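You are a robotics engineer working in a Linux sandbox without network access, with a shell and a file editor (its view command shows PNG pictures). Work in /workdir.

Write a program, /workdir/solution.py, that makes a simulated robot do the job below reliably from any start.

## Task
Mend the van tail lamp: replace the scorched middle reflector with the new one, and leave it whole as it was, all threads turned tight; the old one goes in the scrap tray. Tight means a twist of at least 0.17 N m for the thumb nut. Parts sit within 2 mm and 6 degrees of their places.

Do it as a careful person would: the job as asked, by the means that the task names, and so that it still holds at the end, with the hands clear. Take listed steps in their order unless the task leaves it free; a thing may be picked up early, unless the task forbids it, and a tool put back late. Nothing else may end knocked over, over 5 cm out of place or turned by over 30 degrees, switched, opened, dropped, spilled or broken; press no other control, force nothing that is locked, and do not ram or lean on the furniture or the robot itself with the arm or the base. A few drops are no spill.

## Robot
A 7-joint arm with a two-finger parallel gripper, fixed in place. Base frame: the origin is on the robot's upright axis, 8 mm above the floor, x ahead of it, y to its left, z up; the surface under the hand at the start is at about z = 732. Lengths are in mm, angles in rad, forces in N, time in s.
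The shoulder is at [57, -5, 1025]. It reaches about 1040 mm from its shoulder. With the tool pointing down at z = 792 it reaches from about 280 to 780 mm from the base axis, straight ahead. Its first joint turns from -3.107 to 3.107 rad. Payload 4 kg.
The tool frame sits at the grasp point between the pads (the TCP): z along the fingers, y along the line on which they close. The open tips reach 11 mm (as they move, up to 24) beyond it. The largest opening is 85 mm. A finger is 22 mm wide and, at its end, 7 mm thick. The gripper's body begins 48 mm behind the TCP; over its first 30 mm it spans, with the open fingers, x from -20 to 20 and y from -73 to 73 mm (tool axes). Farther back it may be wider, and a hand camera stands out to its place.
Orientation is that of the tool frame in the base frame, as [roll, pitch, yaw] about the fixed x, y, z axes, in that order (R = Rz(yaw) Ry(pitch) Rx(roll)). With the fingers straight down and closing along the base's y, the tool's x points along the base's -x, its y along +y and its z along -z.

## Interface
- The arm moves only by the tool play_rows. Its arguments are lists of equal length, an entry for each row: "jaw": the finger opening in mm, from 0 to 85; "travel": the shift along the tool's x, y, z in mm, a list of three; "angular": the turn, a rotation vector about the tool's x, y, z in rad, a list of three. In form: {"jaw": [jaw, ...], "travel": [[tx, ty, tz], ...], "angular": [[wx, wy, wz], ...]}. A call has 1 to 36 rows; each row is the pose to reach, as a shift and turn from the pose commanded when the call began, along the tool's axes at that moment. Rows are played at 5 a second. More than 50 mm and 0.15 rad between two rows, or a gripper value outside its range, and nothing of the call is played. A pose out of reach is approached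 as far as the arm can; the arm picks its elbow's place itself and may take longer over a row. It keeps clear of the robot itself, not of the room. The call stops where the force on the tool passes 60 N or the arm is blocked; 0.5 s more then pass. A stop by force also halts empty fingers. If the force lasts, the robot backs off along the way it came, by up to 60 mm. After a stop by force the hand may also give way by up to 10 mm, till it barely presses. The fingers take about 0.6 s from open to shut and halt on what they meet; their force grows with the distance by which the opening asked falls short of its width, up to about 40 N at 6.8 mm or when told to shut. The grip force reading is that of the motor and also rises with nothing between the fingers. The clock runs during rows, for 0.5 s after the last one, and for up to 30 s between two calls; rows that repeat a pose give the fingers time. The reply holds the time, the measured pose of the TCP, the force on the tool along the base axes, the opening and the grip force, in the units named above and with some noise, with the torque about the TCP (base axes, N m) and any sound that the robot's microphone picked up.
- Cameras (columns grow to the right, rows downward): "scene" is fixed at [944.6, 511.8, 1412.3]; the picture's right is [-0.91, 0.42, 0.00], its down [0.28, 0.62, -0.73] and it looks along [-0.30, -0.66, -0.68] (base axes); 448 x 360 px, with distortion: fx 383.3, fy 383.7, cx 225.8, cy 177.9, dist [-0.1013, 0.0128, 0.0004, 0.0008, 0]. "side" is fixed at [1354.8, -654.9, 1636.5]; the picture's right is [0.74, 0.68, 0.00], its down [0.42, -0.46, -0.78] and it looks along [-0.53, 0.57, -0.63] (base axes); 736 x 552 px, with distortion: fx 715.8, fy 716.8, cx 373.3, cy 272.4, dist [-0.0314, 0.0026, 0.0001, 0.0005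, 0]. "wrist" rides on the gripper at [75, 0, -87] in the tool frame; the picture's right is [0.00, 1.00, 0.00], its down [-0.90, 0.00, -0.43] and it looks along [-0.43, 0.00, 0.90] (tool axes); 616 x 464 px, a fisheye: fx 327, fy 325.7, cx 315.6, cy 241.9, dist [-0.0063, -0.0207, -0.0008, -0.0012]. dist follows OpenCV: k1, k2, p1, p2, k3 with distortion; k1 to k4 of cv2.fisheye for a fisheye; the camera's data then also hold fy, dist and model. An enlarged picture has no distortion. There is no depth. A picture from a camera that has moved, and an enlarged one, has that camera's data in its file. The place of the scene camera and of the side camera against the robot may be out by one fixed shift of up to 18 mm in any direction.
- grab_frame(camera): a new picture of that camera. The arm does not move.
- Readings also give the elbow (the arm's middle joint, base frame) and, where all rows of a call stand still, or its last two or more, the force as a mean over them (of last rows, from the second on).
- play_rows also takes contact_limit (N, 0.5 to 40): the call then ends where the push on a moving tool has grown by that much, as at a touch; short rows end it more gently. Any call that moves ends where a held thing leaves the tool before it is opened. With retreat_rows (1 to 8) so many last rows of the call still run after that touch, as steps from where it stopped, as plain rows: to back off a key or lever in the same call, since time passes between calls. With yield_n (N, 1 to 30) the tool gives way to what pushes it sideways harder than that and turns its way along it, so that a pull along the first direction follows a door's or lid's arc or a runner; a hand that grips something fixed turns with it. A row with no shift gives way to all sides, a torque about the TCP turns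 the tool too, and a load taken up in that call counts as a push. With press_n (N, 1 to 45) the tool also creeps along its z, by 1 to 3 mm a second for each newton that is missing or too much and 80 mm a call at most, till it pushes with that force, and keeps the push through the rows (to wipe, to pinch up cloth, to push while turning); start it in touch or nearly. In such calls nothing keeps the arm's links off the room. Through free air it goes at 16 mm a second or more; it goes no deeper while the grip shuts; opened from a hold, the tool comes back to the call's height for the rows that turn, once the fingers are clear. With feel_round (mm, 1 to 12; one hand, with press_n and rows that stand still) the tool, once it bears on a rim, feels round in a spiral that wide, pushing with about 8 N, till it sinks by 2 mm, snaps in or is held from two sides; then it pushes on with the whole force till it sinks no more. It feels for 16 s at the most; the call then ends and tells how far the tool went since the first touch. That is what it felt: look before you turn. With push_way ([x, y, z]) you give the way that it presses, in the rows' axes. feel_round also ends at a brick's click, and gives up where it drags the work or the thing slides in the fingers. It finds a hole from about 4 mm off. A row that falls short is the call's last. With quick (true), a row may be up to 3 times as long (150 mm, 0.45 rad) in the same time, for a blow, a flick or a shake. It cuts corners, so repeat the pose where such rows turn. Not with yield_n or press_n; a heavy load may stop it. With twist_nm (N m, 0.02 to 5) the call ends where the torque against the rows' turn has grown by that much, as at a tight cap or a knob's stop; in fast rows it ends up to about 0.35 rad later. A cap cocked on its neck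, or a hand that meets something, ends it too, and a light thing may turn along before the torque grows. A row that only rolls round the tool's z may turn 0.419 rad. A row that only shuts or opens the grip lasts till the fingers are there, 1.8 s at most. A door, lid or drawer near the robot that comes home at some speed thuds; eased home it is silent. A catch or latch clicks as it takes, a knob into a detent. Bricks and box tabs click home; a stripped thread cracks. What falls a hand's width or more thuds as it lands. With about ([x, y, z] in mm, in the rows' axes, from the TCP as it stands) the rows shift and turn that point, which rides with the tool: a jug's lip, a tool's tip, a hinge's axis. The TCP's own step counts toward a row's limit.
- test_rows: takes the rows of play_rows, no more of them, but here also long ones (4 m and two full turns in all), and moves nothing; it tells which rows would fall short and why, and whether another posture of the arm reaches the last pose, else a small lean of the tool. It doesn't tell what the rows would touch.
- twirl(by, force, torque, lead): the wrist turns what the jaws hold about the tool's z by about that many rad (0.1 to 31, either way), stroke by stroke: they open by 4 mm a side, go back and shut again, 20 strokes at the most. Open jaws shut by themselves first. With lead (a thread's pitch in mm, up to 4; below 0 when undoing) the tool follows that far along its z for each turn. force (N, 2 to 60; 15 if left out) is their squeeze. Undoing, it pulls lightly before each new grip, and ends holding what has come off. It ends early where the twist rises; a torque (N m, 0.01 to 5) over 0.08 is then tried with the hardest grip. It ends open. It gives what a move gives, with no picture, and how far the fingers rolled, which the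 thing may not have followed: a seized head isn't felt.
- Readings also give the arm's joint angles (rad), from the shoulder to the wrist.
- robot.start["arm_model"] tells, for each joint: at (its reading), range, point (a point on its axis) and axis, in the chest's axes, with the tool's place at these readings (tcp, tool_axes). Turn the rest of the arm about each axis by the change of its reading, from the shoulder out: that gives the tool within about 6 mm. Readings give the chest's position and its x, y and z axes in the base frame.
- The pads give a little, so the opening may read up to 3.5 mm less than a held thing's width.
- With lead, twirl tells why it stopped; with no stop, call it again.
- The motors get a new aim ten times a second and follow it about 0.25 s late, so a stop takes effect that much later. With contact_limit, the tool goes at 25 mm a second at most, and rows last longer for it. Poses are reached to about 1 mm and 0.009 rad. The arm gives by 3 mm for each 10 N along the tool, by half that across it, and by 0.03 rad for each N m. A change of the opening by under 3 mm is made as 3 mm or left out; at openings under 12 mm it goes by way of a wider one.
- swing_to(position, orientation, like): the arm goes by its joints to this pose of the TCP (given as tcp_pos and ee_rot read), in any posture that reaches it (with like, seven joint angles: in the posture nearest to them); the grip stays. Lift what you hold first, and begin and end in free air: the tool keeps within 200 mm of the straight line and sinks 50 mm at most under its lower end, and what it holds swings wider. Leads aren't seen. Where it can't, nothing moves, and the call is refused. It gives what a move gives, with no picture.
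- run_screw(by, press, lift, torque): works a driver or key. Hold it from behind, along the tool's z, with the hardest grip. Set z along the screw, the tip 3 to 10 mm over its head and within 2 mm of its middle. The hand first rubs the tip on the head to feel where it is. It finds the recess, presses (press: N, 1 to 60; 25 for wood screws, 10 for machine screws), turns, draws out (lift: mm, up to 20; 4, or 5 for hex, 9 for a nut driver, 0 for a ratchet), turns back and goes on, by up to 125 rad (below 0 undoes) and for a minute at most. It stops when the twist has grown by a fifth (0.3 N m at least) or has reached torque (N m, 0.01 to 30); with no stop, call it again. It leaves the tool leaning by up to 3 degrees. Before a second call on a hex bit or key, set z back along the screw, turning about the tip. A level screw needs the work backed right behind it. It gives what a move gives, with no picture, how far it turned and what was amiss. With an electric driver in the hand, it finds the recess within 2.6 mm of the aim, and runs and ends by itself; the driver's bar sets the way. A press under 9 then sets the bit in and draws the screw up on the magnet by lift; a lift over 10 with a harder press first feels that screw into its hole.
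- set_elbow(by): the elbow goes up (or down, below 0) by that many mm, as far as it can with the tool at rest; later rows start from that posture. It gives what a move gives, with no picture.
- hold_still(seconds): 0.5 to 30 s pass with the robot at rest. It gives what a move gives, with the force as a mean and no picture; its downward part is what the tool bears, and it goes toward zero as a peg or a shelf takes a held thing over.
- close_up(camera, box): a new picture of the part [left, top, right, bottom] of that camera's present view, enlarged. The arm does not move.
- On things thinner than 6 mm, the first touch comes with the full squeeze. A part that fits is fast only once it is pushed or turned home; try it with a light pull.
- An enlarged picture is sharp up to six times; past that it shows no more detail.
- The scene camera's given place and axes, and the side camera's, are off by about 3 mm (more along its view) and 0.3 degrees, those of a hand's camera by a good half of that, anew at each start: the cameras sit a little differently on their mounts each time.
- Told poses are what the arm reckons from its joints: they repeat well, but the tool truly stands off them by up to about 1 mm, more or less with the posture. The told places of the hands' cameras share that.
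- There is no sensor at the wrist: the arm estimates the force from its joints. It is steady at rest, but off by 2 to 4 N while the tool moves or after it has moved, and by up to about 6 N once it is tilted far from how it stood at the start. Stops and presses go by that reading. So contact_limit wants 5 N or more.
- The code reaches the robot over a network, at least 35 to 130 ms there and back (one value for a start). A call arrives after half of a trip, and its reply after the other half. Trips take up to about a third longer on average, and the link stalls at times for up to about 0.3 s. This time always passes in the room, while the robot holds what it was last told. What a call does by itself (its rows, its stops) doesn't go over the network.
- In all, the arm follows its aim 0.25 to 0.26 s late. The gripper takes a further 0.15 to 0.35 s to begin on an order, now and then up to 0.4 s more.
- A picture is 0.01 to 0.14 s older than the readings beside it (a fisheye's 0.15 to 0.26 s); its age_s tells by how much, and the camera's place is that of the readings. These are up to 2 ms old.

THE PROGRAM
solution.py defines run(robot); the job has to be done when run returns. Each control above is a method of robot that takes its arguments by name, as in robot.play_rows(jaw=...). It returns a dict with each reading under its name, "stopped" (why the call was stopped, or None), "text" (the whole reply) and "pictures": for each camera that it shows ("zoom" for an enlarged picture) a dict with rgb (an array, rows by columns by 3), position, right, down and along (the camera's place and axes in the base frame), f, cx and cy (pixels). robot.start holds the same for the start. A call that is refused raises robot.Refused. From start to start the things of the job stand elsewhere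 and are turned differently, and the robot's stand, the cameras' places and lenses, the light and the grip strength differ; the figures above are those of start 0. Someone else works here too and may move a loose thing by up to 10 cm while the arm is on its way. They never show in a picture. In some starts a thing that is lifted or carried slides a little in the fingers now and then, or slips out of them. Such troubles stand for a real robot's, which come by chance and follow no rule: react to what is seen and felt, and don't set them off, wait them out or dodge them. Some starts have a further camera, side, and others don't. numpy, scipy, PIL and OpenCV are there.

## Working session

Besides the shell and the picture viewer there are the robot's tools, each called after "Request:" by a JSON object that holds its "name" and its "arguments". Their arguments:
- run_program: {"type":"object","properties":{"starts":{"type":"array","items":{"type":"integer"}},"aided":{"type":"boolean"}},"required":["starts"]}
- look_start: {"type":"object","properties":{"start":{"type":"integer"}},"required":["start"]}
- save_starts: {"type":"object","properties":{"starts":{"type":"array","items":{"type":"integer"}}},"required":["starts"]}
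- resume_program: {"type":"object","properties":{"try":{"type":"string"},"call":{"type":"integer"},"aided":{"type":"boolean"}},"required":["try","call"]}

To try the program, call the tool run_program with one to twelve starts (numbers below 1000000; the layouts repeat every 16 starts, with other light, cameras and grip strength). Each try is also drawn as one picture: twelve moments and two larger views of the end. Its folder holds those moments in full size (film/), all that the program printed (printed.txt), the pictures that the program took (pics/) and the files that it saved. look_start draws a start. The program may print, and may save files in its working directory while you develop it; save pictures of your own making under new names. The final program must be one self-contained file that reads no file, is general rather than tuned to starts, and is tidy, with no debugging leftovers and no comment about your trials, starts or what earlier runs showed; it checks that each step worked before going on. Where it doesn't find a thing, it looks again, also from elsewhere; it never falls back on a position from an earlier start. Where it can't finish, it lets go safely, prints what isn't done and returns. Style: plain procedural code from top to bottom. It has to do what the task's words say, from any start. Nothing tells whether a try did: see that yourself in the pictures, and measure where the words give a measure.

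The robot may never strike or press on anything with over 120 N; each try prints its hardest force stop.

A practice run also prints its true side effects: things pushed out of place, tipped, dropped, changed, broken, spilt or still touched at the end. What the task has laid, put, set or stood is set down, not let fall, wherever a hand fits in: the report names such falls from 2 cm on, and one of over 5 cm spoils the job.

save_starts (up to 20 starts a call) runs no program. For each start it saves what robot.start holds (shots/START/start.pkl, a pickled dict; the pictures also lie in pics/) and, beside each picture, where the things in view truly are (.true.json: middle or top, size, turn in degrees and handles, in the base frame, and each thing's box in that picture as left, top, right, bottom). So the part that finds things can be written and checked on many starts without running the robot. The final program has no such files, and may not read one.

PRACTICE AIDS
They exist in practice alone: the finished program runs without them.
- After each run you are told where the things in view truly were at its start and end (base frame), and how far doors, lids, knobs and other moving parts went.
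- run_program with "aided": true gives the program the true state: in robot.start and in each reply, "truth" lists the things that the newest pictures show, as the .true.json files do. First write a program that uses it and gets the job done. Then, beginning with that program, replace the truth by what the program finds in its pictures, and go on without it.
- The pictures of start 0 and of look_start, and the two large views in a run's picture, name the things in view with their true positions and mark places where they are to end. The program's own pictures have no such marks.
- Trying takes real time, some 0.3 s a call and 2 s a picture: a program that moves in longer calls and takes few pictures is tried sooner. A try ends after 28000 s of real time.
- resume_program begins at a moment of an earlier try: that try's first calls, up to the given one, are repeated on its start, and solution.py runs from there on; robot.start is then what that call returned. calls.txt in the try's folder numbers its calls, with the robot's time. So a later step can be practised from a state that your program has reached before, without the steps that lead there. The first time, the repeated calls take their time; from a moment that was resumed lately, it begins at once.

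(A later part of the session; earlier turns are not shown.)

View /workdir/pics/m1.png

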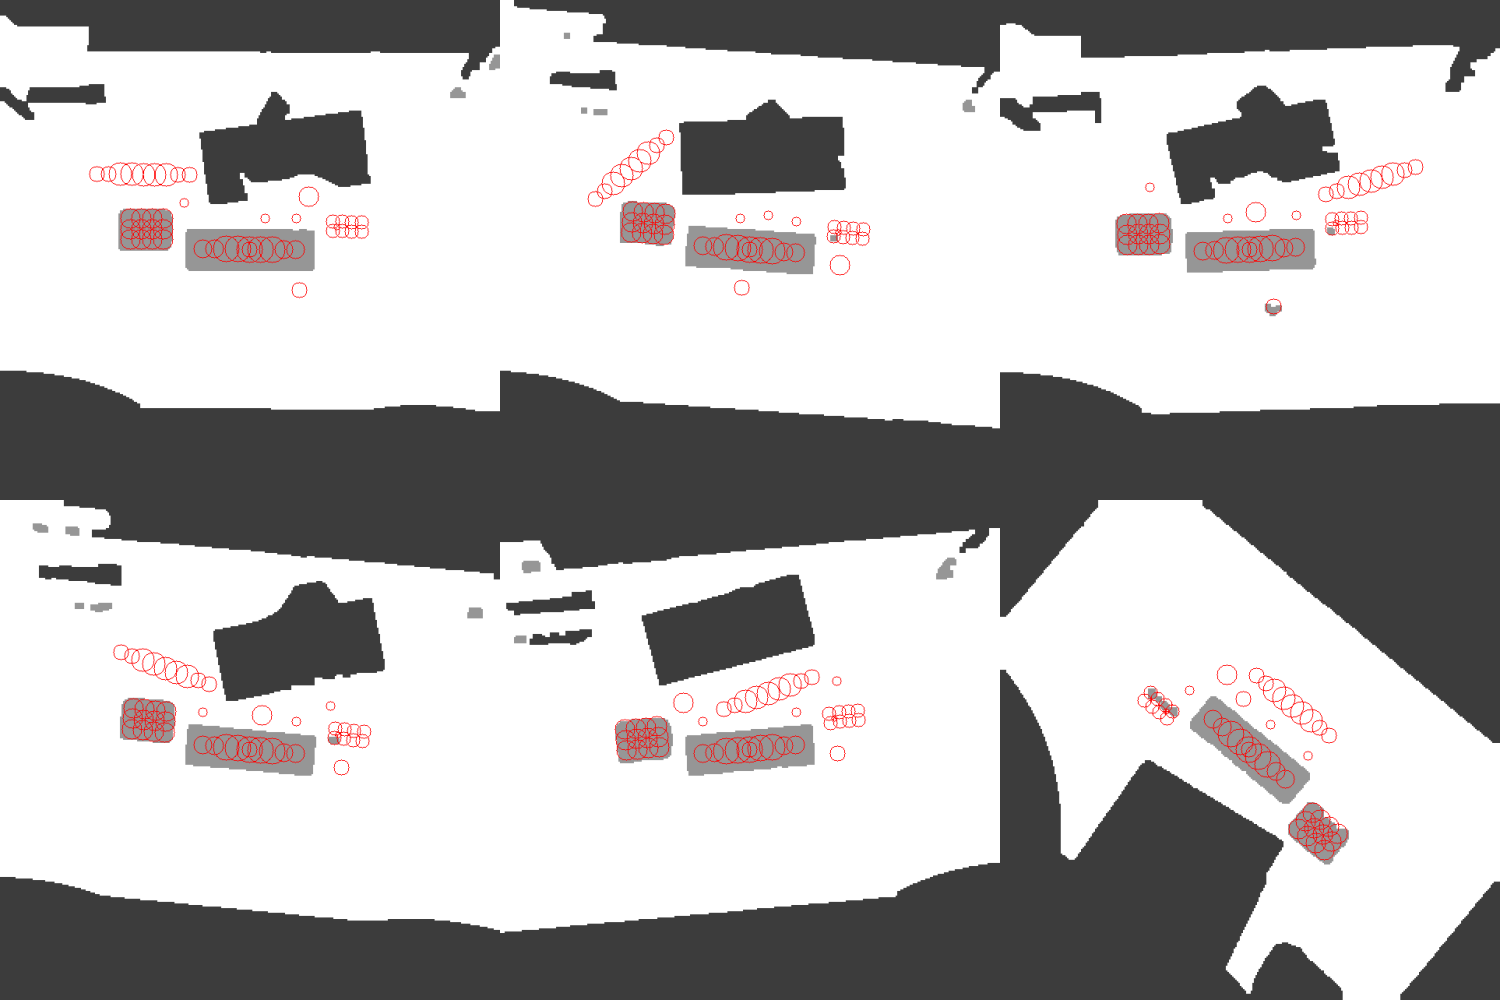

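```bash
cd /workdir && ls && wc -l src/* && cat src/a_head.py
```

```text
build.sh
dev
lg.sh
lg2.sh
mkres.py
mont.py
pics
runs
seg.sh
shots
solution.py
src
start0
tab.py
  269 src/a_head.py
  170 src/b_motion.py
   75 src/c_rings.py
  151 src/d_bench.py
  240 src/e_find.py
   99 src/f_handle.py
  231 src/g_steps.py
 1235 total
"""Mend the van tail lamp: exchange the scorched middle reflector.

Lengths are in mm, angles in rad, forces in N. The place of a part is the
middle of its underside. A heading is the way in which the hand's camera looks.
"""
import cv2
import numpy as np
from scipy import ndimage
from scipy.optimize import least_squares
from scipy.spatial.transform import Rotation

UP = np.array([0.0, 0.0, 1.0])

# The robot.
SHOULDER = np.array([60.0, 0.0, 1025.0])
HAND_LENGTH = 310.0
WRIST_REACH = 724.0
USUAL_BENCH = 740.0
TRAVEL_HEIGHT = 108.0
LOOKOUT_HEIGHT = 310.0
HAND_DISCS = [(0, 0, 48), (0, -45, 32), (0, 45, 32), (-80, 0, 35)]

# Colours, as ranges of log green, log red/green and log blue/green against the bench's.
BARE = [(-0.55, 0.35), (-0.07, 0.07), (-0.13, 0.17)]
DARK = [(-9, -0.5), (-9, 9), (-9, 9)]
BLACK = [(-9, -0.8), (-0.4, 0.2), (0.1, 9)]
GREY = [(-9, 9), (-0.3, 0.1), (0.1, 9)]
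YELLOW = [(-9, 9), (-0.1, 0.8), (-9, -0.45)]
AMBER = [(-0.9, 9), (0.05, 1), (-9, -0.4)]
BROWN = [(-9, -0.9), (0.1, 1.3), (-9, 0.3)]
WOOD = [(-0.45, 0.6), (0.02, 0.35), (-0.45, 0.03)]

# Width and jaw are the finger openings on and round a part, tips is the height of the
# finger tips on it, seat its height in the lamp and entry how deep it slides into that.
# Rings are its round edges as (radius, height), probes its colours as (radius, height,
# colour), discs its outline as (along, across, radius).
NUT = dict(
    width=24, jaw=33, tips=2.5, top=14, seat=44, entry=8, discs=[(0, 0, 12)],
    rings=[(11.5, 14), (3.7, 14), (3.3, 13.5), (11.9, 13.5)], probes=[(7.5, 14, YELLOW)])
BEZEL = dict(
    width=58, jaw=74, tips=1.5, top=9, seat=35, entry=24,
    discs=[(u, 0, 31 if abs(u) < 80 else 20) for u in range(-120, 121, 30)],
    rings=[(24.3, 9)], probes=[(27, 9, BLACK)])
LENS = dict(
    width=46, jaw=62, tips=10, top=33, seat=32, entry=11, discs=[(0, 0, 27)],
    rings=[(21.2, 28.6), (26.2, 3), (23, 3), (20.1, 24.2), (17.7, 31)], probes=[(10, 31, GREY)])
HOOD = dict(
    width=24, jaw=36, tips=12, top=27, seat=33, entry=10, discs=[(0, 0, 13)],
    rings=[(9.85, 26.8), (12.1, 23.4)], probes=[(1, 27, AMBER)])
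BULB = dict(
    width=17, jaw=26, tips=18.5, top=31, seat=25.5, entry=10, discs=[(0, 0, 9)],
    rings=[(6.35, 31), (8.2, 27.5)], probes=[(3, 31, GREY)])
REFLECTOR = dict(
    width=39, jaw=54, tips=11.5, top=20, seat=22, entry=14, discs=[(0, 0, 20)],
    rings=[(18.3, 20), (18.9, 20), (19.6, 18.8), (12.8, 12.4), (7.3, 11.2)],
    probes=[(15, 15, GREY)])
SCORCHED = dict(REFLECTOR, probes=[(15, 15, BROWN)])
SOCKET = dict(
    top=36, discs=[(0, 0, 8)], rings=[(4.55, 34), (7, 34), (6.35, 35.2), (5, 35.2)])
HOLE = dict(
    top=16, seat=7, discs=[(0, 0, 5)], rings=[(5, 16)], probes=[(2, 16, DARK), (12, 16, WOOD)])
HOLDER = dict(discs=[(u, v, 19) for u in (-37, -12, 12, 37) for v in (-12, 12)])
TRAY = dict(discs=[(u, v, 27) for u in (-42, -14, 14, 42) for v in (-27, 0, 27)])
HOUSING = dict(discs=[(u, v, radius + 4) for u, v, radius in BEZEL["discs"]])

STUD_DISTANCE = 122.0
LENS_DISTANCE = 60.0
THREAD_PITCH = 1.0
THREAD_LENGTH = 6.0
STROKE = 4.8
TIGHT = (0.3, 0.25, 0.21)

arm = {}
world = {}
things = {}


class Trouble(Exception):
    """A step that can't be finished."""


class Lost(Exception):
    """The part is not, or no longer, properly in the fingers."""


# ---------------------------------------------------------------- geometry

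def wrap(angle):
    return (angle + np.pi) % (2 * np.pi) - np.pi


def way(angle):
    return np.stack([np.cos(angle), np.sin(angle), np.zeros(np.shape(angle))], -1)


def angle_of(vector):
    return np.arctan2(vector[..., 1], vector[..., 0])


def flat(vector):
    return np.asarray(vector, float) * [1, 1, 0]


def length(vector):
    return np.linalg.norm(vector, axis=-1)


def turn(vector):
    return Rotation.from_rotvec(vector).as_matrix()


def turn_vector(matrix):
    return Rotation.from_matrix(matrix).as_rotvec()


def turn_between(first, second):
    axis = np.cross(first, second)
    return axis / (length(axis) + 1e-12) * np.arctan2(length(axis), first @ second)


def bearing(point):
    return angle_of(point - SHOULDER)


def over(point, height):
    """The point at this height over the bench."""
    return flat(point) + UP * (world["bench"] + height)


def tool_axes(heading, lean=(0, 0, 0)):
    return turn(lean) @ turn(UP * heading) @ np.diag([-1.0, 1.0, -1.0])


def heading_and_lean(axes):
    lean = turn_between(-UP, axes[:, 2])
    return angle_of(-turn(-lean) @ axes[:, 0]), lean


def pitched(heading, pitch):
    """Tool axes, tipped about the closing line towards the camera's side."""
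    return tool_axes(heading) @ turn([0, pitch, 0])


def easy_heading(point):
    """The heading that leaves the last joint in the middle of its range."""
    return bearing(point) + np.pi


def tip_reach(opening):
    """How far the finger tips stand beyond the TCP."""
    return 23.7 - 0.92 * (57.15 - np.sqrt(57.15 ** 2 - (opening / 2 - 4.9) ** 2))


def in_reach(tcp, axes, spare=0.0):
    return length(tcp - HAND_LENGTH * axes[:, 2] - SHOULDER) < WRIST_REACH - spare


def needed_pitch(point):
    """How far the hand has to lean outward to work at this point."""
    for pitch in [0.0, *np.arange(0.08, 1.0, 0.02)]:
        if in_reach(over(point, TRAVEL_HEIGHT), pitched(easy_heading(point), pitch), 8 * (pitch > 0)):
            return pitch
    raise Trouble("a thing lies out of the arm's reach")


def outline(discs, places, headings):
    """Middles and radii of the discs, for each of these places and headings."""
    along, across, radii = np.array(discs, float).T
    headings = np.asarray(headings)[..., None]
    return (flat(places)[..., None, :] + along[:, None] * way(headings)
            + across[:, None] * way(headings + np.pi / 2)), radii


# ----------------------------------------------------------------- cameras

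def camera_axes(camera):
    return np.column_stack([camera["right"], camera["down"], camera["along"]])


def project(camera, points):
    local = (np.asarray(points) - camera["position"]) @ camera_axes(camera)
    x, y, z = local[..., 0], local[..., 1], local[..., 2]
    k = camera.get("dist")
    if camera.get("model") == "fisheye":
        radius = np.hypot(x, y) + 1e-9
        angle = np.minimum(np.arctan2(radius, z), 1.35)
        scale = angle * np.polyval([k[3], k[2], k[1], k[0], 1], angle ** 2) / radius
    else:
        scale = 1 / np.maximum(z, 1e-3)
        if k is not None:
            square = np.minimum((x * x + y * y) * scale ** 2, 1.5)
            scale = scale * np.polyval([k[4], k[1], k[0], 1], square)
    return np.stack([camera["cx"] + camera["f"] * x * scale,
                     camera["cy"] + camera.get("fy", camera["f"]) * y * scale], -1)


def sample(image, pixels):
    """The image's values at these pixels, zero outside it."""
    grid = np.asarray(pixels, np.float32).reshape(-1, pixels.shape[-2], 2)
    values = cv2.remap(image, grid, None, cv2.INTER_LINEAR)
    return values.reshape(pixels.shape[:-1] + image.shape[2:])


def level_grid(middle, half, step):
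    ticks = np.arange(-half, half + step / 2, step)
    x, y = np.meshgrid(ticks, ticks, indexing="ij")
    return middle + np.stack([x, y, 0 * x], -1)


def colours_at(picture, points):
    return sample(picture["rgb"].astype(np.float32), project(picture, points))


def tints(picture, points):
    """Brightness, redness and blueness at the points, against the bench's."""
    mixing = np.array([[0, 1, 0], [1, -1, -1], [0, 0, 1]])
    around = np.log(picture["rgb"][::4, ::4].reshape(-1, 3) + 4.0) @ mixing
    bench = within(around, [(3.9, 9), (-0.15, 0.35), (-0.8, -0.15)])
    if not bench.any():
        raise Trouble("the camera doesn't show the bench")
    return np.log(colours_at(picture, points) + 4) @ mixing - np.median(around[bench], 0)


def within(values, ranges):
    low, high = np.array(ranges).T
    return ((values > low) & (values < high)).all(-1)


def is_red(rgb):
    return rgb[..., 0] > 2.0 * np.maximum(rgb[..., 1], rgb[..., 2]) + 10


def is_green(rgb):
    return (rgb[..., 1] > 1.25 * rgb[..., 0] + 3) & (rgb[..., 1] > 0.95 * rgb[..., 2])


def blobs(mask, least, most):
    """Masks of the connected patches with so many cells."""
    labels, count = ndimage.label(mask)
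    sizes = np.bincount(labels.ravel())
    return [labels == n for n in range(1, count + 1) if least <= sizes[n] <= most]


def spot_lamp(picture):
    """Middle and angle of two red lenses that stand on a green plate, or None."""
    grid = level_grid(np.array([300.0, 0.0, world["bench"] + 55]), 900, 3)
    lenses = [grid[blob].mean(0) for blob in blobs(is_red(colours_at(picture, grid)), 70, 520)]
    best, best_score = None, 0.3
    for n, first in enumerate(lenses):
        for second in lenses[:n]:
            if abs(length(first - second) - 120) > 22:
                continue
            middle, angle = (first + second) / 2, angle_of(first - second)
            plate = [over(middle + u * way(angle) + v * way(angle + np.pi / 2), 5)
                     for u in (-135, -115, -95, 95, 115, 135) for v in (-40, 40)]
            score = is_green(colours_at(picture, np.array(plate))).mean()
            if score > best_score:
                best, best_score = (middle, angle), score
    return best


def spot_tray(picture):
    """Middle and angle of the red scrap tray, or None where it isn't wholly in view."""
    grid = level_grid(over(world["lamp"], 25), 520, 2)
    for blob in blobs(is_red(colours_at(picture, grid)), 1800, 4500):
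        middle, sides, angle = cv2.minAreaRect(np.float32(grid[blob][:, :2]))
        if abs(max(sides) - 128) < 14 and abs(min(sides) - 98) < 14:
            return over([*middle, 0], 0), np.radians(angle) + (sides[0] < sides[1]) * np.pi / 2
    return None
```

```bash
cd /workdir && cat src/b_motion.py src/c_rings.py
```

```text
# ------------------------------------------------------------------ motion

def measured():
    reply = arm["reply"]
    return np.array(reply["tcp_pos"]), Rotation.from_euler("xyz", reply["ee_rot"]).as_matrix()


def opening():
    return arm["reply"]["grip_width"]


def force():
    return np.array(arm["reply"].get("mean force", arm["reply"]["force"]))


def wrist_angle():
    return arm["reply"]["joint angles"][6]


def heard(sound):
    return sound in str(arm["reply"].get("heard", ""))


def play(poses, jaws=None, **options):
    """Go through the poses, keep track of the commanded one, return why it stopped."""
    jaws = jaws or [arm["jaw"]] * len(poses)
    arm["jaw"] = jaws[-1]
    for first in range(0, len(poses), 36):
        rows, start, axes = poses[first:first + 36], arm["tcp"], arm["axes"]
        arm["reply"] = arm["robot"].play_rows(
            jaw=[float(jaw) for jaw in jaws[first:first + 36]],
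            travel=[((tcp - start) @ axes).tolist() for tcp, _ in rows],
            angular=[turn_vector(axes.T @ frame).tolist() for _, frame in rows], **options)
        stopped = arm["reply"]["stopped"]
        tcp, frame = measured()
        arm["tcp"], arm["axes"] = rows[-1]
        if stopped and "row's line" in stopped:
            line = rows[-1][0] - start
            share = (tcp - start) @ line / (line @ line + 1e-9)
            arm["tcp"] = start + share * line
            arm["axes"] = rows[int(np.clip(share, 0, 1) * (len(rows) - 1))][1]
        elif stopped:
            arm["tcp"], arm["axes"] = tcp, frame
        if stopped and "left the tool" in stopped:
            raise Lost("it slipped out of the fingers")
        if stopped:
            return stopped
    return None


def swing_for(tcp, heading):
    """The turn to this heading, the way round that the last joint allows."""
    swing = wrap(heading - heading_and_lean(arm["axes"])[0])
    if abs(swing) > 0.3:
        joint = wrist_angle() - wrap(bearing(tcp) - bearing(arm["tcp"]))
        swing += 2 * np.pi * np.round(-(joint + swing) / (2 * np.pi))
    return swing


def line_to(tcp, axes, step):
    heading, lean = heading_and_lean(arm["axes"])
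    new_heading, new_lean = heading_and_lean(axes)
    swing = swing_for(tcp, new_heading)
    count = np.ceil(max(length(tcp - arm["tcp"]) / step,
                        (abs(swing) + length(new_lean - lean)) / 0.145, 1))
    return [(arm["tcp"] + share * (tcp - arm["tcp"]),
             tool_axes(heading + share * swing, lean + share * (new_lean - lean)))
            for share in np.arange(1, count + 1) / count]


def push(tcp, axes=None, step=2.0, rest=0, **options):
    """A straight move that may meet resistance."""
    poses = line_to(tcp, arm["axes"] if axes is None else axes, step)
    return play(poses + poses[-1:] * rest, **options)


def move(tcp, axes=None, jaw=None, step=32.0, rest=0):
    """A straight move through free air."""
    if jaw is not None:
        arm["jaw"] = jaw
    stopped = push(tcp, axes, step, rest)
    place, frame = measured()
    miss = turn_vector(frame @ arm["axes"].T)
    if stopped or length(place - tcp) > 12 or length(miss) > 0.08:
        raise Trouble("the arm didn't get where it was sent: %s" % (stopped or "out of reach"))
    if length(place - tcp) > 1.6:
        arm["tcp"] = (place + tcp) / 2
    if length(miss) > 0.012:
        arm["axes"] = turn(miss / 2) @ arm["axes"]


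def settle(tcp, axes, ahead=25.0, slack=0.3, turn_slack=0.012):
    """Correct the pose by its readings, till a point ahead of the TCP is in place."""
    for _ in range(4):
        place, frame = measured()
        shift = tcp + ahead * axes[:, 2] - place - ahead * frame[:, 2]
        twist = turn_vector(axes @ frame.T)
        if length(flat(shift)) < slack and abs(shift[2]) < 0.8 and length(twist) < turn_slack:
            return
        if length(twist) < turn_slack:
            push(arm["tcp"] + 0.8 * shift, step=5)
        else:
            push(arm["tcp"] + 0.8 * (tcp - place), turn(0.8 * twist) @ arm["axes"], step=5)


def set_jaw(jaw, rows=1):
    play([(arm["tcp"], arm["axes"])] * rows, [jaw] * rows)


def touch(depth, step=2.0, limit=6.0):
    """Go down by so much at most; tell whether something was met."""
    return bool(push(arm["tcp"] - depth * UP, step=step, contact_limit=limit))


def roll_poses(angle, rise=0.0, step=0.3):
    count = np.ceil(abs(angle) / step)
    return [(arm["tcp"] + share * rise * UP, arm["axes"] @ turn(-share * angle * UP))
            for share in np.arange(1, count + 1) / count]


def elbow_up(tcp):
    """Take the posture with the elbow above the hand and the last joint centred."""
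    axes = tool_axes(easy_heading(tcp))
    arm["reply"] = arm["robot"].swing_to(
        position=tcp.tolist(), orientation=Rotation.from_matrix(axes).as_euler("xyz").tolist(),
        like=[float(bearing(tcp)), 0.6, 0.0, 1.2, 0.0, 1.3, 0.0])
    arm["tcp"], arm["axes"] = tcp, axes
    if arm["reply"]["stopped"] or length(measured()[0] - tcp) > 5:
        arm["tcp"], arm["axes"] = measured()
        raise Trouble("the arm didn't reach its working posture")


def take_over(robot):
    arm.clear()
    arm.update(robot=robot, reply=robot.start, jaw=min(robot.start["grip_width"], 85.0))
    arm["tcp"], arm["axes"] = measured()
    camera = robot.grab_frame(camera="wrist")["pictures"]["wrist"]
    arm["lens"] = {key: camera[key] for key in camera if key != "rgb"}
    arm["picture_size"] = np.array(camera["rgb"].shape[1::-1])
    arm["mount"] = ((camera["position"] - arm["tcp"]) @ arm["axes"],
                    arm["axes"].T @ camera_axes(camera))
    arm["mount_error"] = np.zeros(6)


def placed(camera, position, axes):
    return dict(camera, position=position, right=axes[:, 0], down=axes[:, 1], along=axes[:, 2])


def corrected(camera, error):
    """The camera, shifted and turned along its own axes by the error of its mount."""
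    axes = camera_axes(camera)
    return placed(camera, camera["position"] + axes @ error[:3], axes @ turn(error[3:]))


def wide_picture():
    camera = arm["robot"].grab_frame(camera="wrist")["pictures"]["wrist"]
    return corrected(camera, arm["mount_error"])


def close_picture(point, radius):
    """An enlarged picture of the surroundings of a point, from the hand's camera."""
    tcp, axes = measured()
    camera = placed(arm["lens"], tcp + axes @ arm["mount"][0], axes @ arm["mount"][1])
    half = np.clip(camera["f"] * radius / length(point - camera["position"]), 52, 200)
    middle = np.clip(project(camera, point), half, arm["picture_size"] - 1 - half)
    box = [int(value) for value in np.r_[middle - half, middle + half]]
    camera = arm["robot"].close_up(camera="wrist", box=box)["pictures"]["zoom"]
    return corrected(camera, arm["mount_error"])


# -------------------------------------------------------- finding by edges

def edge_field(picture, grid):
    """The edges on a grid: their directions as doubled angles, their strength up to one."""
    pixels = project(picture, grid)
    middle = len(grid) // 2
    spacing = length(pixels[middle, middle] - pixels[middle + 1, middle + 1])
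    image = np.log(picture["rgb"] + np.float32(20))
    view = sample(cv2.GaussianBlur(image, (0, 0), max(0.65 * spacing, 0.7)), pixels)
    along_x, along_y = np.gradient(view, axis=(0, 1))
    field = ((along_x + 1j * along_y) ** 2).mean(-1)
    return field / (ndimage.maximum_filter(abs(field), 5) + 0.006 ** 2)


def ring_scores(field, radius):
    """How well a circle of this radius, in cells, fits round each cell."""
    ticks = np.arange(-int(radius) - 3, int(radius) + 4)
    spoke = ticks[:, None] + 1j * ticks
    weight = np.exp(-(abs(spoke) - radius) ** 2)
    kernel = weight * np.exp(2j * np.angle(spoke)) / weight.sum()
    return (cv2.filter2D(np.float32(field.real), -1, kernel.real)
            + cv2.filter2D(np.float32(field.imag), -1, kernel.imag))


def ring_map(picture, rings, guess, span, step):
    """How well all the rings fit at each place of a level grid round the guess."""
    total = 0
    for radius, height in rings:
        border = int(radius / step) + 4
        grid = level_grid(guess + height * UP, (int(span / step) + border) * step, step)
        scores = ring_scores(edge_field(picture, grid), radius / step)
        total = total + scores[border:-border, border:-border]
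    return total / len(rings)


def match_rings(picture, rings, guess, span, step):
    """The place, level with the guess, at which the rings fit best, and how well."""
    scores = ring_map(picture, rings, guess, span, step)
    x, y = np.unravel_index(scores[1:-1, 1:-1].argmax(), np.array(scores.shape) - 2)
    around = scores[x:x + 3, y:y + 3]
    exact = np.add((x, y), ndimage.center_of_mass(around - around.min() + 1e-9))
    return guess + np.r_[(exact - len(scores) // 2) * step, 0], around[1, 1]


def match_in_depth(picture, rings, guess, span, step, depth):
    """The same, with the distance from the camera open by so much either way."""
    ray = guess + rings[0][1] * UP - picture["position"]
    shifts = np.linspace(-depth, depth, 9)[:, None] * ray / length(ray)
    return max((match_rings(picture, rings, guess + shift, span, step) for shift in shifts),
               key=lambda match: match[1])


def likely_places(picture, part, guess, span):
    """Scores and places round the guess whose colours and edges suit the part, the best first."""
    grid = level_grid(guess, span, 1)
    scores = ring_map(picture, part["rings"], guess, span, 1)
    for radius, height, colour in part["probes"]:
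        circle = cv2.circle(np.zeros((61, 61), np.float32), (30, 30), int(radius), 1)
        suits = np.float32(within(tints(picture, grid + height * UP), colour))
        scores *= cv2.filter2D(suits, -1, circle / circle.sum()) ** 2
    peaks = (scores == ndimage.maximum_filter(scores, 25)) & (scores > 0.2)
    if "tall" in world:
        peaks &= map_values("tall", grid) > 0
    return sorted(zip(scores[peaks], grid[peaks]), key=lambda peak: -peak[0])[:5]


def confirm(part, guess, span):
    """The part's exact place from an enlarged picture, or None if it isn't there."""
    size = max(radius for radius, _ in part["rings"]) + span + 8
    picture = close_picture(guess + part["rings"][0][1] * UP, size)
    place, _ = match_rings(picture, part["rings"], guess, span, 0.4)
    place, score = match_rings(picture, part["rings"], place, 1, 0.2)
    return place if score > 0.25 else None
```

```bash
cd /workdir && cat src/d_bench.py src/e_find.py
```

```text
# ------------------------------------------------- the bench and ways over it

def remember(name, part, place, heading):
    things[name] = dict(part=part, place=place, heading=heading)


def map_values(name, points):
    cells = np.round((points - world["grid"][0, 0])[..., :2] / 4).astype(int)
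    cells = np.clip(cells, 0, len(world["grid"]) - 1)
    return world[name][cells[..., 0], cells[..., 1]]


def gap_to_things(middles, radii, but=()):
    """The least gap between each set of discs and the known things."""
    gap = np.full(middles.shape[:-2], 1000.0)
    for name, thing in things.items():
        if name not in but:
            discs = outline(thing["part"]["discs"], thing["place"], thing["heading"])
            for middle, radius in zip(*discs):
                gap = np.minimum(gap, (length(middles - middle) - radii - radius).min(-1))
    return gap


def gap_on_map(name, middles, radii):
    return (map_values(name, middles) - radii).min(-1)


def crowding(discs, places, headings):
    """A cost for bringing the hand, with a part of this outline, near to tall things."""
    gap = gap_on_map("tall", *outline(HAND_DISCS + discs, places, headings))
    return np.maximum(20 - gap, 0) ** 2


def draw_maps(pictures):
    """Note for each cell how far it is from anything at all, and from anything tall."""
    grid = world["grid"] = level_grid(world["lamp"], 640, 4)
    bare = np.any([within(tints(picture, grid), BARE) for picture in pictures], 0)
    bare = ndimage.binary_opening(bare, np.ones((3, 3)))
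    taken = ndimage.binary_opening(~max(blobs(bare, 1, bare.size), key=np.sum), np.ones((4, 4)))
    offset = grid - world["lamp"]
    plate = ((abs(offset @ way(world["along"])) < 176)
             & (abs(offset @ way(world["along"] + np.pi / 2)) < 66))
    low = plate | (gap_to_things(flat(grid)[..., None, :], 0) < 16)
    tall = np.any(blobs(taken & ~low, 170, taken.size), 0)
    for name, mask in (("taken", taken), ("tall", tall)):
        world[name] = 4 * (ndimage.distance_transform_edt(~mask)
                           - ndimage.distance_transform_edt(mask))


def lookout_over(point):
    radius = min(length(flat(point - SHOULDER)), 620)
    return over(SHOULDER + radius * way(bearing(point)), LOOKOUT_HEIGHT)


def is_high():
    return arm["tcp"][2] > world["bench"] + 200


def look_round(closer=0):
    """Pictures of the whole bench from high above it, one after the other."""
    if not is_high():
        move(lookout_over(arm["tcp"]), tool_axes(heading_and_lean(arm["axes"])[0]))
    radius = min(min(length(flat(world["lamp"] - SHOULDER)) - 50, 620) - closer, 620)
    views = [(0.42, 0, 0, 0), (0.85, -140, 30, 0), (0, 0, 0, 0), (-0.85, -140, 30, 0),
             (-0.42, 0, 0, 0), (-0.3, 85, -70, 0.55), (0.3, 85, -70, 0.55)]
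    for aside, outward, higher, pitch in views:
        tcp = over(SHOULDER + (radius + outward) * way(bearing(world["lamp"]) + aside),
                   LOOKOUT_HEIGHT + higher)
        move(tcp, pitched(easy_heading(tcp), pitch), jaw=85, rest=1)
        yield wide_picture()


def best_stopover(target, heading, discs):
    """A place and heading on the way to the target that keep the hand off tall things."""
    first = heading_and_lean(arm["axes"])[0]
    last = first + swing_for(target, heading)
    middle = (arm["tcp"] + target) / 2
    stops = level_grid(middle, 280, 40).reshape(-1, 3)
    stops = np.vstack([middle, stops[in_reach(stops, tool_axes(0), 10)]])
    shares = np.linspace(0, 1, 10)[:, None]
    best, best_cost = None, np.inf
    for turned in ((first + last) / 2, first, last):
        cost = 20 * abs(turned - (first + last) / 2) + 0.05 * length(stops - middle)
        for end, end_heading in ((arm["tcp"], first), (target, last)):
            places = end + shares[..., None] * (stops - end)
            headings = end_heading + shares * (turned - end_heading)
            cost = cost + length(stops - end) + 0.5 * crowding(discs, places, headings).max(0)
        if cost.min() < best_cost:
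            best, best_cost = (stops[cost.argmin()], turned), cost.min()
    direct = length(best[0] - middle) < 1 and abs(best[1] - (first + last) / 2) < 0.05
    return None if direct else best


def travel(point, axes, jaw=None, discs=()):
    """Bring the hand above a point, over the low things and round the tall ones."""
    target, heading = over(point, TRAVEL_HEIGHT), heading_and_lean(axes)[0]
    if is_high():
        move(lookout_over(arm["tcp"]), tool_axes(heading_and_lean(arm["axes"])[0]))
        move(lookout_over(target), tool_axes(heading))
    else:
        if arm["tcp"][2] < target[2] - 5:
            move(over(arm["tcp"], TRAVEL_HEIGHT), step=20)
        stopover = best_stopover(target, heading, list(discs))
        if stopover:
            move(stopover[0], tool_axes(stopover[1]))
    move(target, axes, jaw)


def finger_discs(part):
    return [(0, side * (part["jaw"] / 2 + 5), 14) for side in (-1, 1)]


def free_place(name):
    """The nearest bare place on the bench with room for the thing and the hand, and a heading."""
    thing = things[name]
    part = thing["part"]
    places = world["grid"][::2, ::2].reshape(-1, 3)
    places = places[in_reach(over(places, TRAVEL_HEIGHT), tool_axes(0), 15)
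                    & (length(flat(places - SHOULDER)) > 380) & (map_values("taken", places) > 25)]
    best, best_cost = None, 1500
    for swing in np.radians(np.arange(-90, 91, 15)):
        heading = thing["heading"] + swing
        discs = outline(part["discs"] + finger_discs(part), places, heading)
        gap = np.minimum(gap_on_map("taken", *discs), gap_to_things(*discs, but=[name]) - 12)
        cost = (length(flat(places - thing["place"])) + 20 * abs(swing)
                + 8 * np.maximum(14 - gap, 0) ** 2 + 0.5 * crowding([], places, heading)
                + 2000 * (abs(wrap(heading - easy_heading(places))) > 2.5))
        if cost.min() < best_cost:
            best, best_cost = (places[cost.argmin()], heading), cost.min()
    if best is None:
        raise Trouble("there is no room on the bench for the " + name)
    return best


def parking_place(name):
    """A free place that a new look shows to be still bare."""
    part = things[name]["part"]
    for _ in range(6):
        place, heading = free_place(name)
        travel(place, tool_axes(heading), jaw=85)
        middles, radii = outline(part["discs"], place, heading)
        rims = middles[:, None] + radii[:, None, None] * way(np.arange(0, 6.2, 0.4))
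        points = over(np.concatenate([rims, (rims + middles[:, None]) / 2], 1), 0)
        bare = within(tints(wide_picture(), points), BARE).mean(1)
        if bare.min() > 0.7:
            return place, heading
        blocked = length(flat(world["grid"] - middles[bare.argmin()])) - 30
        world["taken"] = np.minimum(world["taken"], blocked)
    raise Trouble("there is no room on the bench for the " + name)


# ------------------------------------------------------------ finding things

def find_lamp(robot):
    """Find the lamp roughly in any camera, then more closely from above it."""
    move(over(arm["tcp"], 385))
    pictures = robot.start["pictures"]
    lamp = next(filter(None, (spot_lamp(pictures[name]) for name in sorted(pictures))), None)
    ahead = bearing(lamp[0]) if lamp else bearing(arm["tcp"])
    elbow_up(over(SHOULDER + 520 * way(ahead), 385))
    for aside in (0, 0.5, -0.5, -1, 1):
        tcp = lookout_over(SHOULDER + 580 * way(ahead + aside))
        move(tcp, tool_axes(easy_heading(tcp)), jaw=85, rest=1)
        lamp = spot_lamp(wide_picture())
        if lamp:
            world["lamp"], world["along"] = over(lamp[0], 0), lamp[1]
            return
    raise Trouble("the lamp is not in sight")


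def view_middle(picture):
    return over(picture["position"] + 330 * picture["along"], 0)


def pair_apart(places, distance):
    """The first two of the places that lie this far apart, the nearer one first, or None."""
    seen = []
    for place in places:
        for other in seen:
            if abs(length(place - other) - distance) < 4:
                return sorted([place, other], key=lambda end: length(end - SHOULDER))
        seen.append(place)
    return None


def remember_holder(holes):
    world["hole"] = holes[0]
    remember("holder", HOLDER, (holes[0] + holes[1]) / 2, angle_of(holes[1] - holes[0]))


def survey():
    """Find the tray, the holder and the new reflector, and map the bench."""
    pictures = []
    for closer in (0, 60, -40):
        pictures += look_round(closer)
        tray = next(filter(None, map(spot_tray, pictures)), None)
        sights = (likely_places(picture, HOLE, view_middle(picture), 260) for picture in pictures)
        holes = next(filter(None, (pair_apart([at for _, at in sight], 50) for sight in sights)), None)
        if tray and holes:
            remember("tray", TRAY, *tray)
            remember_holder(holes)
            draw_maps(pictures)
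            sights = [(score, place) for picture in pictures
                      for score, place in likely_places(picture, REFLECTOR, view_middle(picture), 260)
                      if gap_to_things(flat([place]), 0) > 0]
            if sights:
                place = max(sights, key=lambda sight: sight[0])[1]
                return remember("new reflector", REFLECTOR, place, easy_heading(place))
    raise Trouble("the scrap tray, the bulb holder or the new reflector is not in sight")


def nut_view(nut, height, swing, span, depth):
    """A picture of a nut on its stud, and the nut's place in it."""
    move(over(nut, height), tool_axes(easy_heading(nut) + swing), jaw=60, rest=2)
    picture = close_picture(nut + NUT["top"] * UP, 16 + span)
    place, _ = match_in_depth(picture, NUT["rings"], nut, span, 0.35, depth)
    place, score = match_in_depth(picture, NUT["rings"], place, 1, 0.12, depth / 4)
    if score < 0.25:
        raise Trouble("a thumb nut is not in sight")
    return picture, place


def measure_lamp():
    """Find the studs, the bench's height and the error of the camera's mount together."""
    views, nuts = [], []
    for index, end in enumerate((-1, 1)):
        nut = over(world["lamp"] + end * STUD_DISTANCE * way(world["along"]), NUT["seat"])
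        picture, nut = nut_view(nut, 125, 0, 16, 20)
        views.append((index, picture, nut))
        nuts.extend(nut[:2])
        if index == 0:
            move(nut + (NUT["top"] + 40) * UP, jaw=0)
            if not touch(35):
                raise Trouble("the top of a thumb nut wasn't felt")
            world["bench"] = measured()[0][2] - tip_reach(0) - NUT["top"] - NUT["seat"]
            move(over(nut, TRAVEL_HEIGHT))
        for swing in (-np.pi / 2, np.pi / 2):
            views.append((index, *nut_view(over(nut, NUT["seat"]), 110 - 25 * index, swing, 9, 12)))

    def misfit(unknown):
        misses = [0.15 * unknown[:6] / [2, 2, 4, 0.003, 0.003, 0.003]]
        for index, picture, place in views:
            seen = (place + NUT["top"] * UP - picture["position"]) @ camera_axes(picture)
            camera = corrected(picture, unknown[:6])
            top = over([*unknown[6 + 2 * index:8 + 2 * index], 0], NUT["seat"] + NUT["top"])
            due = (top - camera["position"]) @ camera_axes(camera)
            misses += [due[:2] - seen[:2] * due[2] / seen[2], (due - seen)[2:] / 5]
        return np.concatenate(misses)

    result = least_squares(misfit, np.r_[np.zeros(6), nuts], loss="soft_l1", f_scale=0.3).x
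    arm["mount_error"] = result[:6]
    first, second = world["studs"] = over([*result[6:8], 0], 0), over([*result[8:], 0], 0)
    if abs(length(second - first) - 2 * STUD_DISTANCE) > 3:
        raise Trouble("the thumb nuts are not where the lamp has them")
    world["lamp"] = (first + second) / 2
    world["along"] = min(angle_of(second - first), angle_of(first - second),
                         key=lambda heading: abs(wrap(heading - easy_heading(world["lamp"]))))
    remember("housing", HOUSING, world["lamp"], world["along"])
    move(over(arm["tcp"], TRAVEL_HEIGHT))


def stance(place, heading):
    """Tool axes for work at a place: upright at this heading where the arm reaches that far."""
    pitch = needed_pitch(place)
    return pitched(easy_heading(place), pitch) if pitch else tool_axes(heading)


def hover(place, part, axes):
    """Hold the open hand a little above a part, so that the camera has it in view."""
    height = min(place[2] - world["bench"] + part["top"] + 55, TRAVEL_HEIGHT)
    if part is BEZEL:
        height = TRAVEL_HEIGHT
    point = place - 20 * axes[:, 2]
    if length(flat(point - arm["tcp"])) > 15 or length(turn_vector(axes.T @ arm["axes"])) > 0.2 or is_high():
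        travel(point, axes, max(part.get("jaw", 0), 54))
    move(over(point, height), axes, max(part.get("jaw", 0), 54), rest=2)


def sighted(part, picture, guess, span):
    """The confirmed places of such parts round the guess, the best first."""
    for _, place in likely_places(picture, part, guess, span):
        place = confirm(part, place, 5)
        if place is not None:
            yield place


def search(look, guess):
    """What this way of looking finds, from where the hand is or else from high above."""
    found = look(wide_picture(), guess, 150)
    if found is None:
        for picture in look_round():
            found = look(picture, flat(view_middle(picture)) + guess * UP, 260)
            if found is not None:
                break
    return found


def search_part(name):
    """Look for a part that isn't where it was, and note its new place."""
    part = things[name]["part"]
    twins = [thing["place"] for key, thing in things.items()
             if key != name and thing["part"].get("rings") == part["rings"]]

    def look(picture, guess, span):
        places = sighted(part, picture, guess, span)
        if part is BEZEL:
            ends = pair_apart(places, 2 * LENS_DISTANCE)
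            return ends and (sum(ends) / 2, nearer_heading(angle_of(ends[1] - ends[0]), sum(ends) / 2))
        for place in places:
            if all(length(flat(place - twin)) > 15 for twin in twins):
                return place, grip_heading(name, place)
        return None

    found = search(look, over(things[name]["place"], HOLE["seat"] * (part is BULB)))
    if found is None:
        raise Trouble("the %s is not in sight" % name)
    remember(name, part, *found)


def nearer_heading(heading, place):
    """This heading or its opposite, whichever is easier on the last joint."""
    return heading + np.pi * (abs(wrap(heading - easy_heading(place))) > np.pi / 2)


def grip_heading(name, place):
    """A heading that gives the fingers room beside a round part, if possible its last one."""
    thing = things[name]
    swings = np.radians(np.arange(-180, 180, 15))
    headings = thing["heading"] + swings
    fingers = outline(finger_discs(thing["part"]), place, headings)
    cost = (8 * np.maximum(10 - gap_to_things(*fingers, but=[name]), 0) ** 2
            + 0.5 * crowding([], place, headings) + 20 * abs(swings) + 100 * (swings != 0)
            + 1e5 * (abs(wrap(headings - easy_heading(place))) > 2.5))
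    return headings[cost.argmin()]


def look_closely(thing):
    """Bring the noted place of a thing up to date; tell whether it is still about there."""
    if thing["part"] is BEZEL:
        ends = [confirm(BEZEL, thing["place"] + end * LENS_DISTANCE * way(thing["heading"]), 8)
                for end in (-1, 1)]
        if ends[0] is None or ends[1] is None:
            return False
        thing.update(place=(ends[0] + ends[1]) / 2, heading=angle_of(ends[1] - ends[0]))
        return True
    place = confirm(thing["part"], thing["place"], 8)
    if place is not None:
        thing["place"] = place
    return place is not None


def locate(name):
    """Go to a part and measure its place; search for it if it isn't there."""
    for _ in range(4):
        thing = things[name]
        hover(thing["place"], thing["part"], stance(thing["place"], thing["heading"]))
        if look_closely(thing):
            return thing
        search_part(name)
    raise Trouble("the %s can't be made out" % name)


def find_holder():
    """The place of the bulb holder's nearer hole."""
    for _ in range(4):
        hover(world["hole"], HOLE, stance(world["hole"], easy_heading(world["hole"])))
        hole = confirm(HOLE, world["hole"], 6)
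        if hole is not None:
            return hole
        holes = search(lambda *view: pair_apart(sighted(HOLE, *view), 50), world["hole"])
        if holes is None:
            break
        remember_holder(holes)
    raise Trouble("the bulb holder is not in sight")


def find_tray():
    """A place on the floor of the scrap tray, and the heading along its short side."""
    for _ in range(4):
        place = things["tray"]["place"]
        travel(place - 50 * way(bearing(place)), stance(place, easy_heading(place)), jaw=85)
        move(arm["tcp"] + 40 * UP, rest=1)
        tray = search(lambda picture, guess, span: spot_tray(picture), place)
        if tray is None:
            break
        remember("tray", TRAY, *tray)
        if length(tray[0] - place) < 25:
            return over(tray[0] - 10 * way(bearing(place)), 4), nearer_heading(tray[1] + np.pi / 2, place)
    raise Trouble("the scrap tray is not in sight")
```

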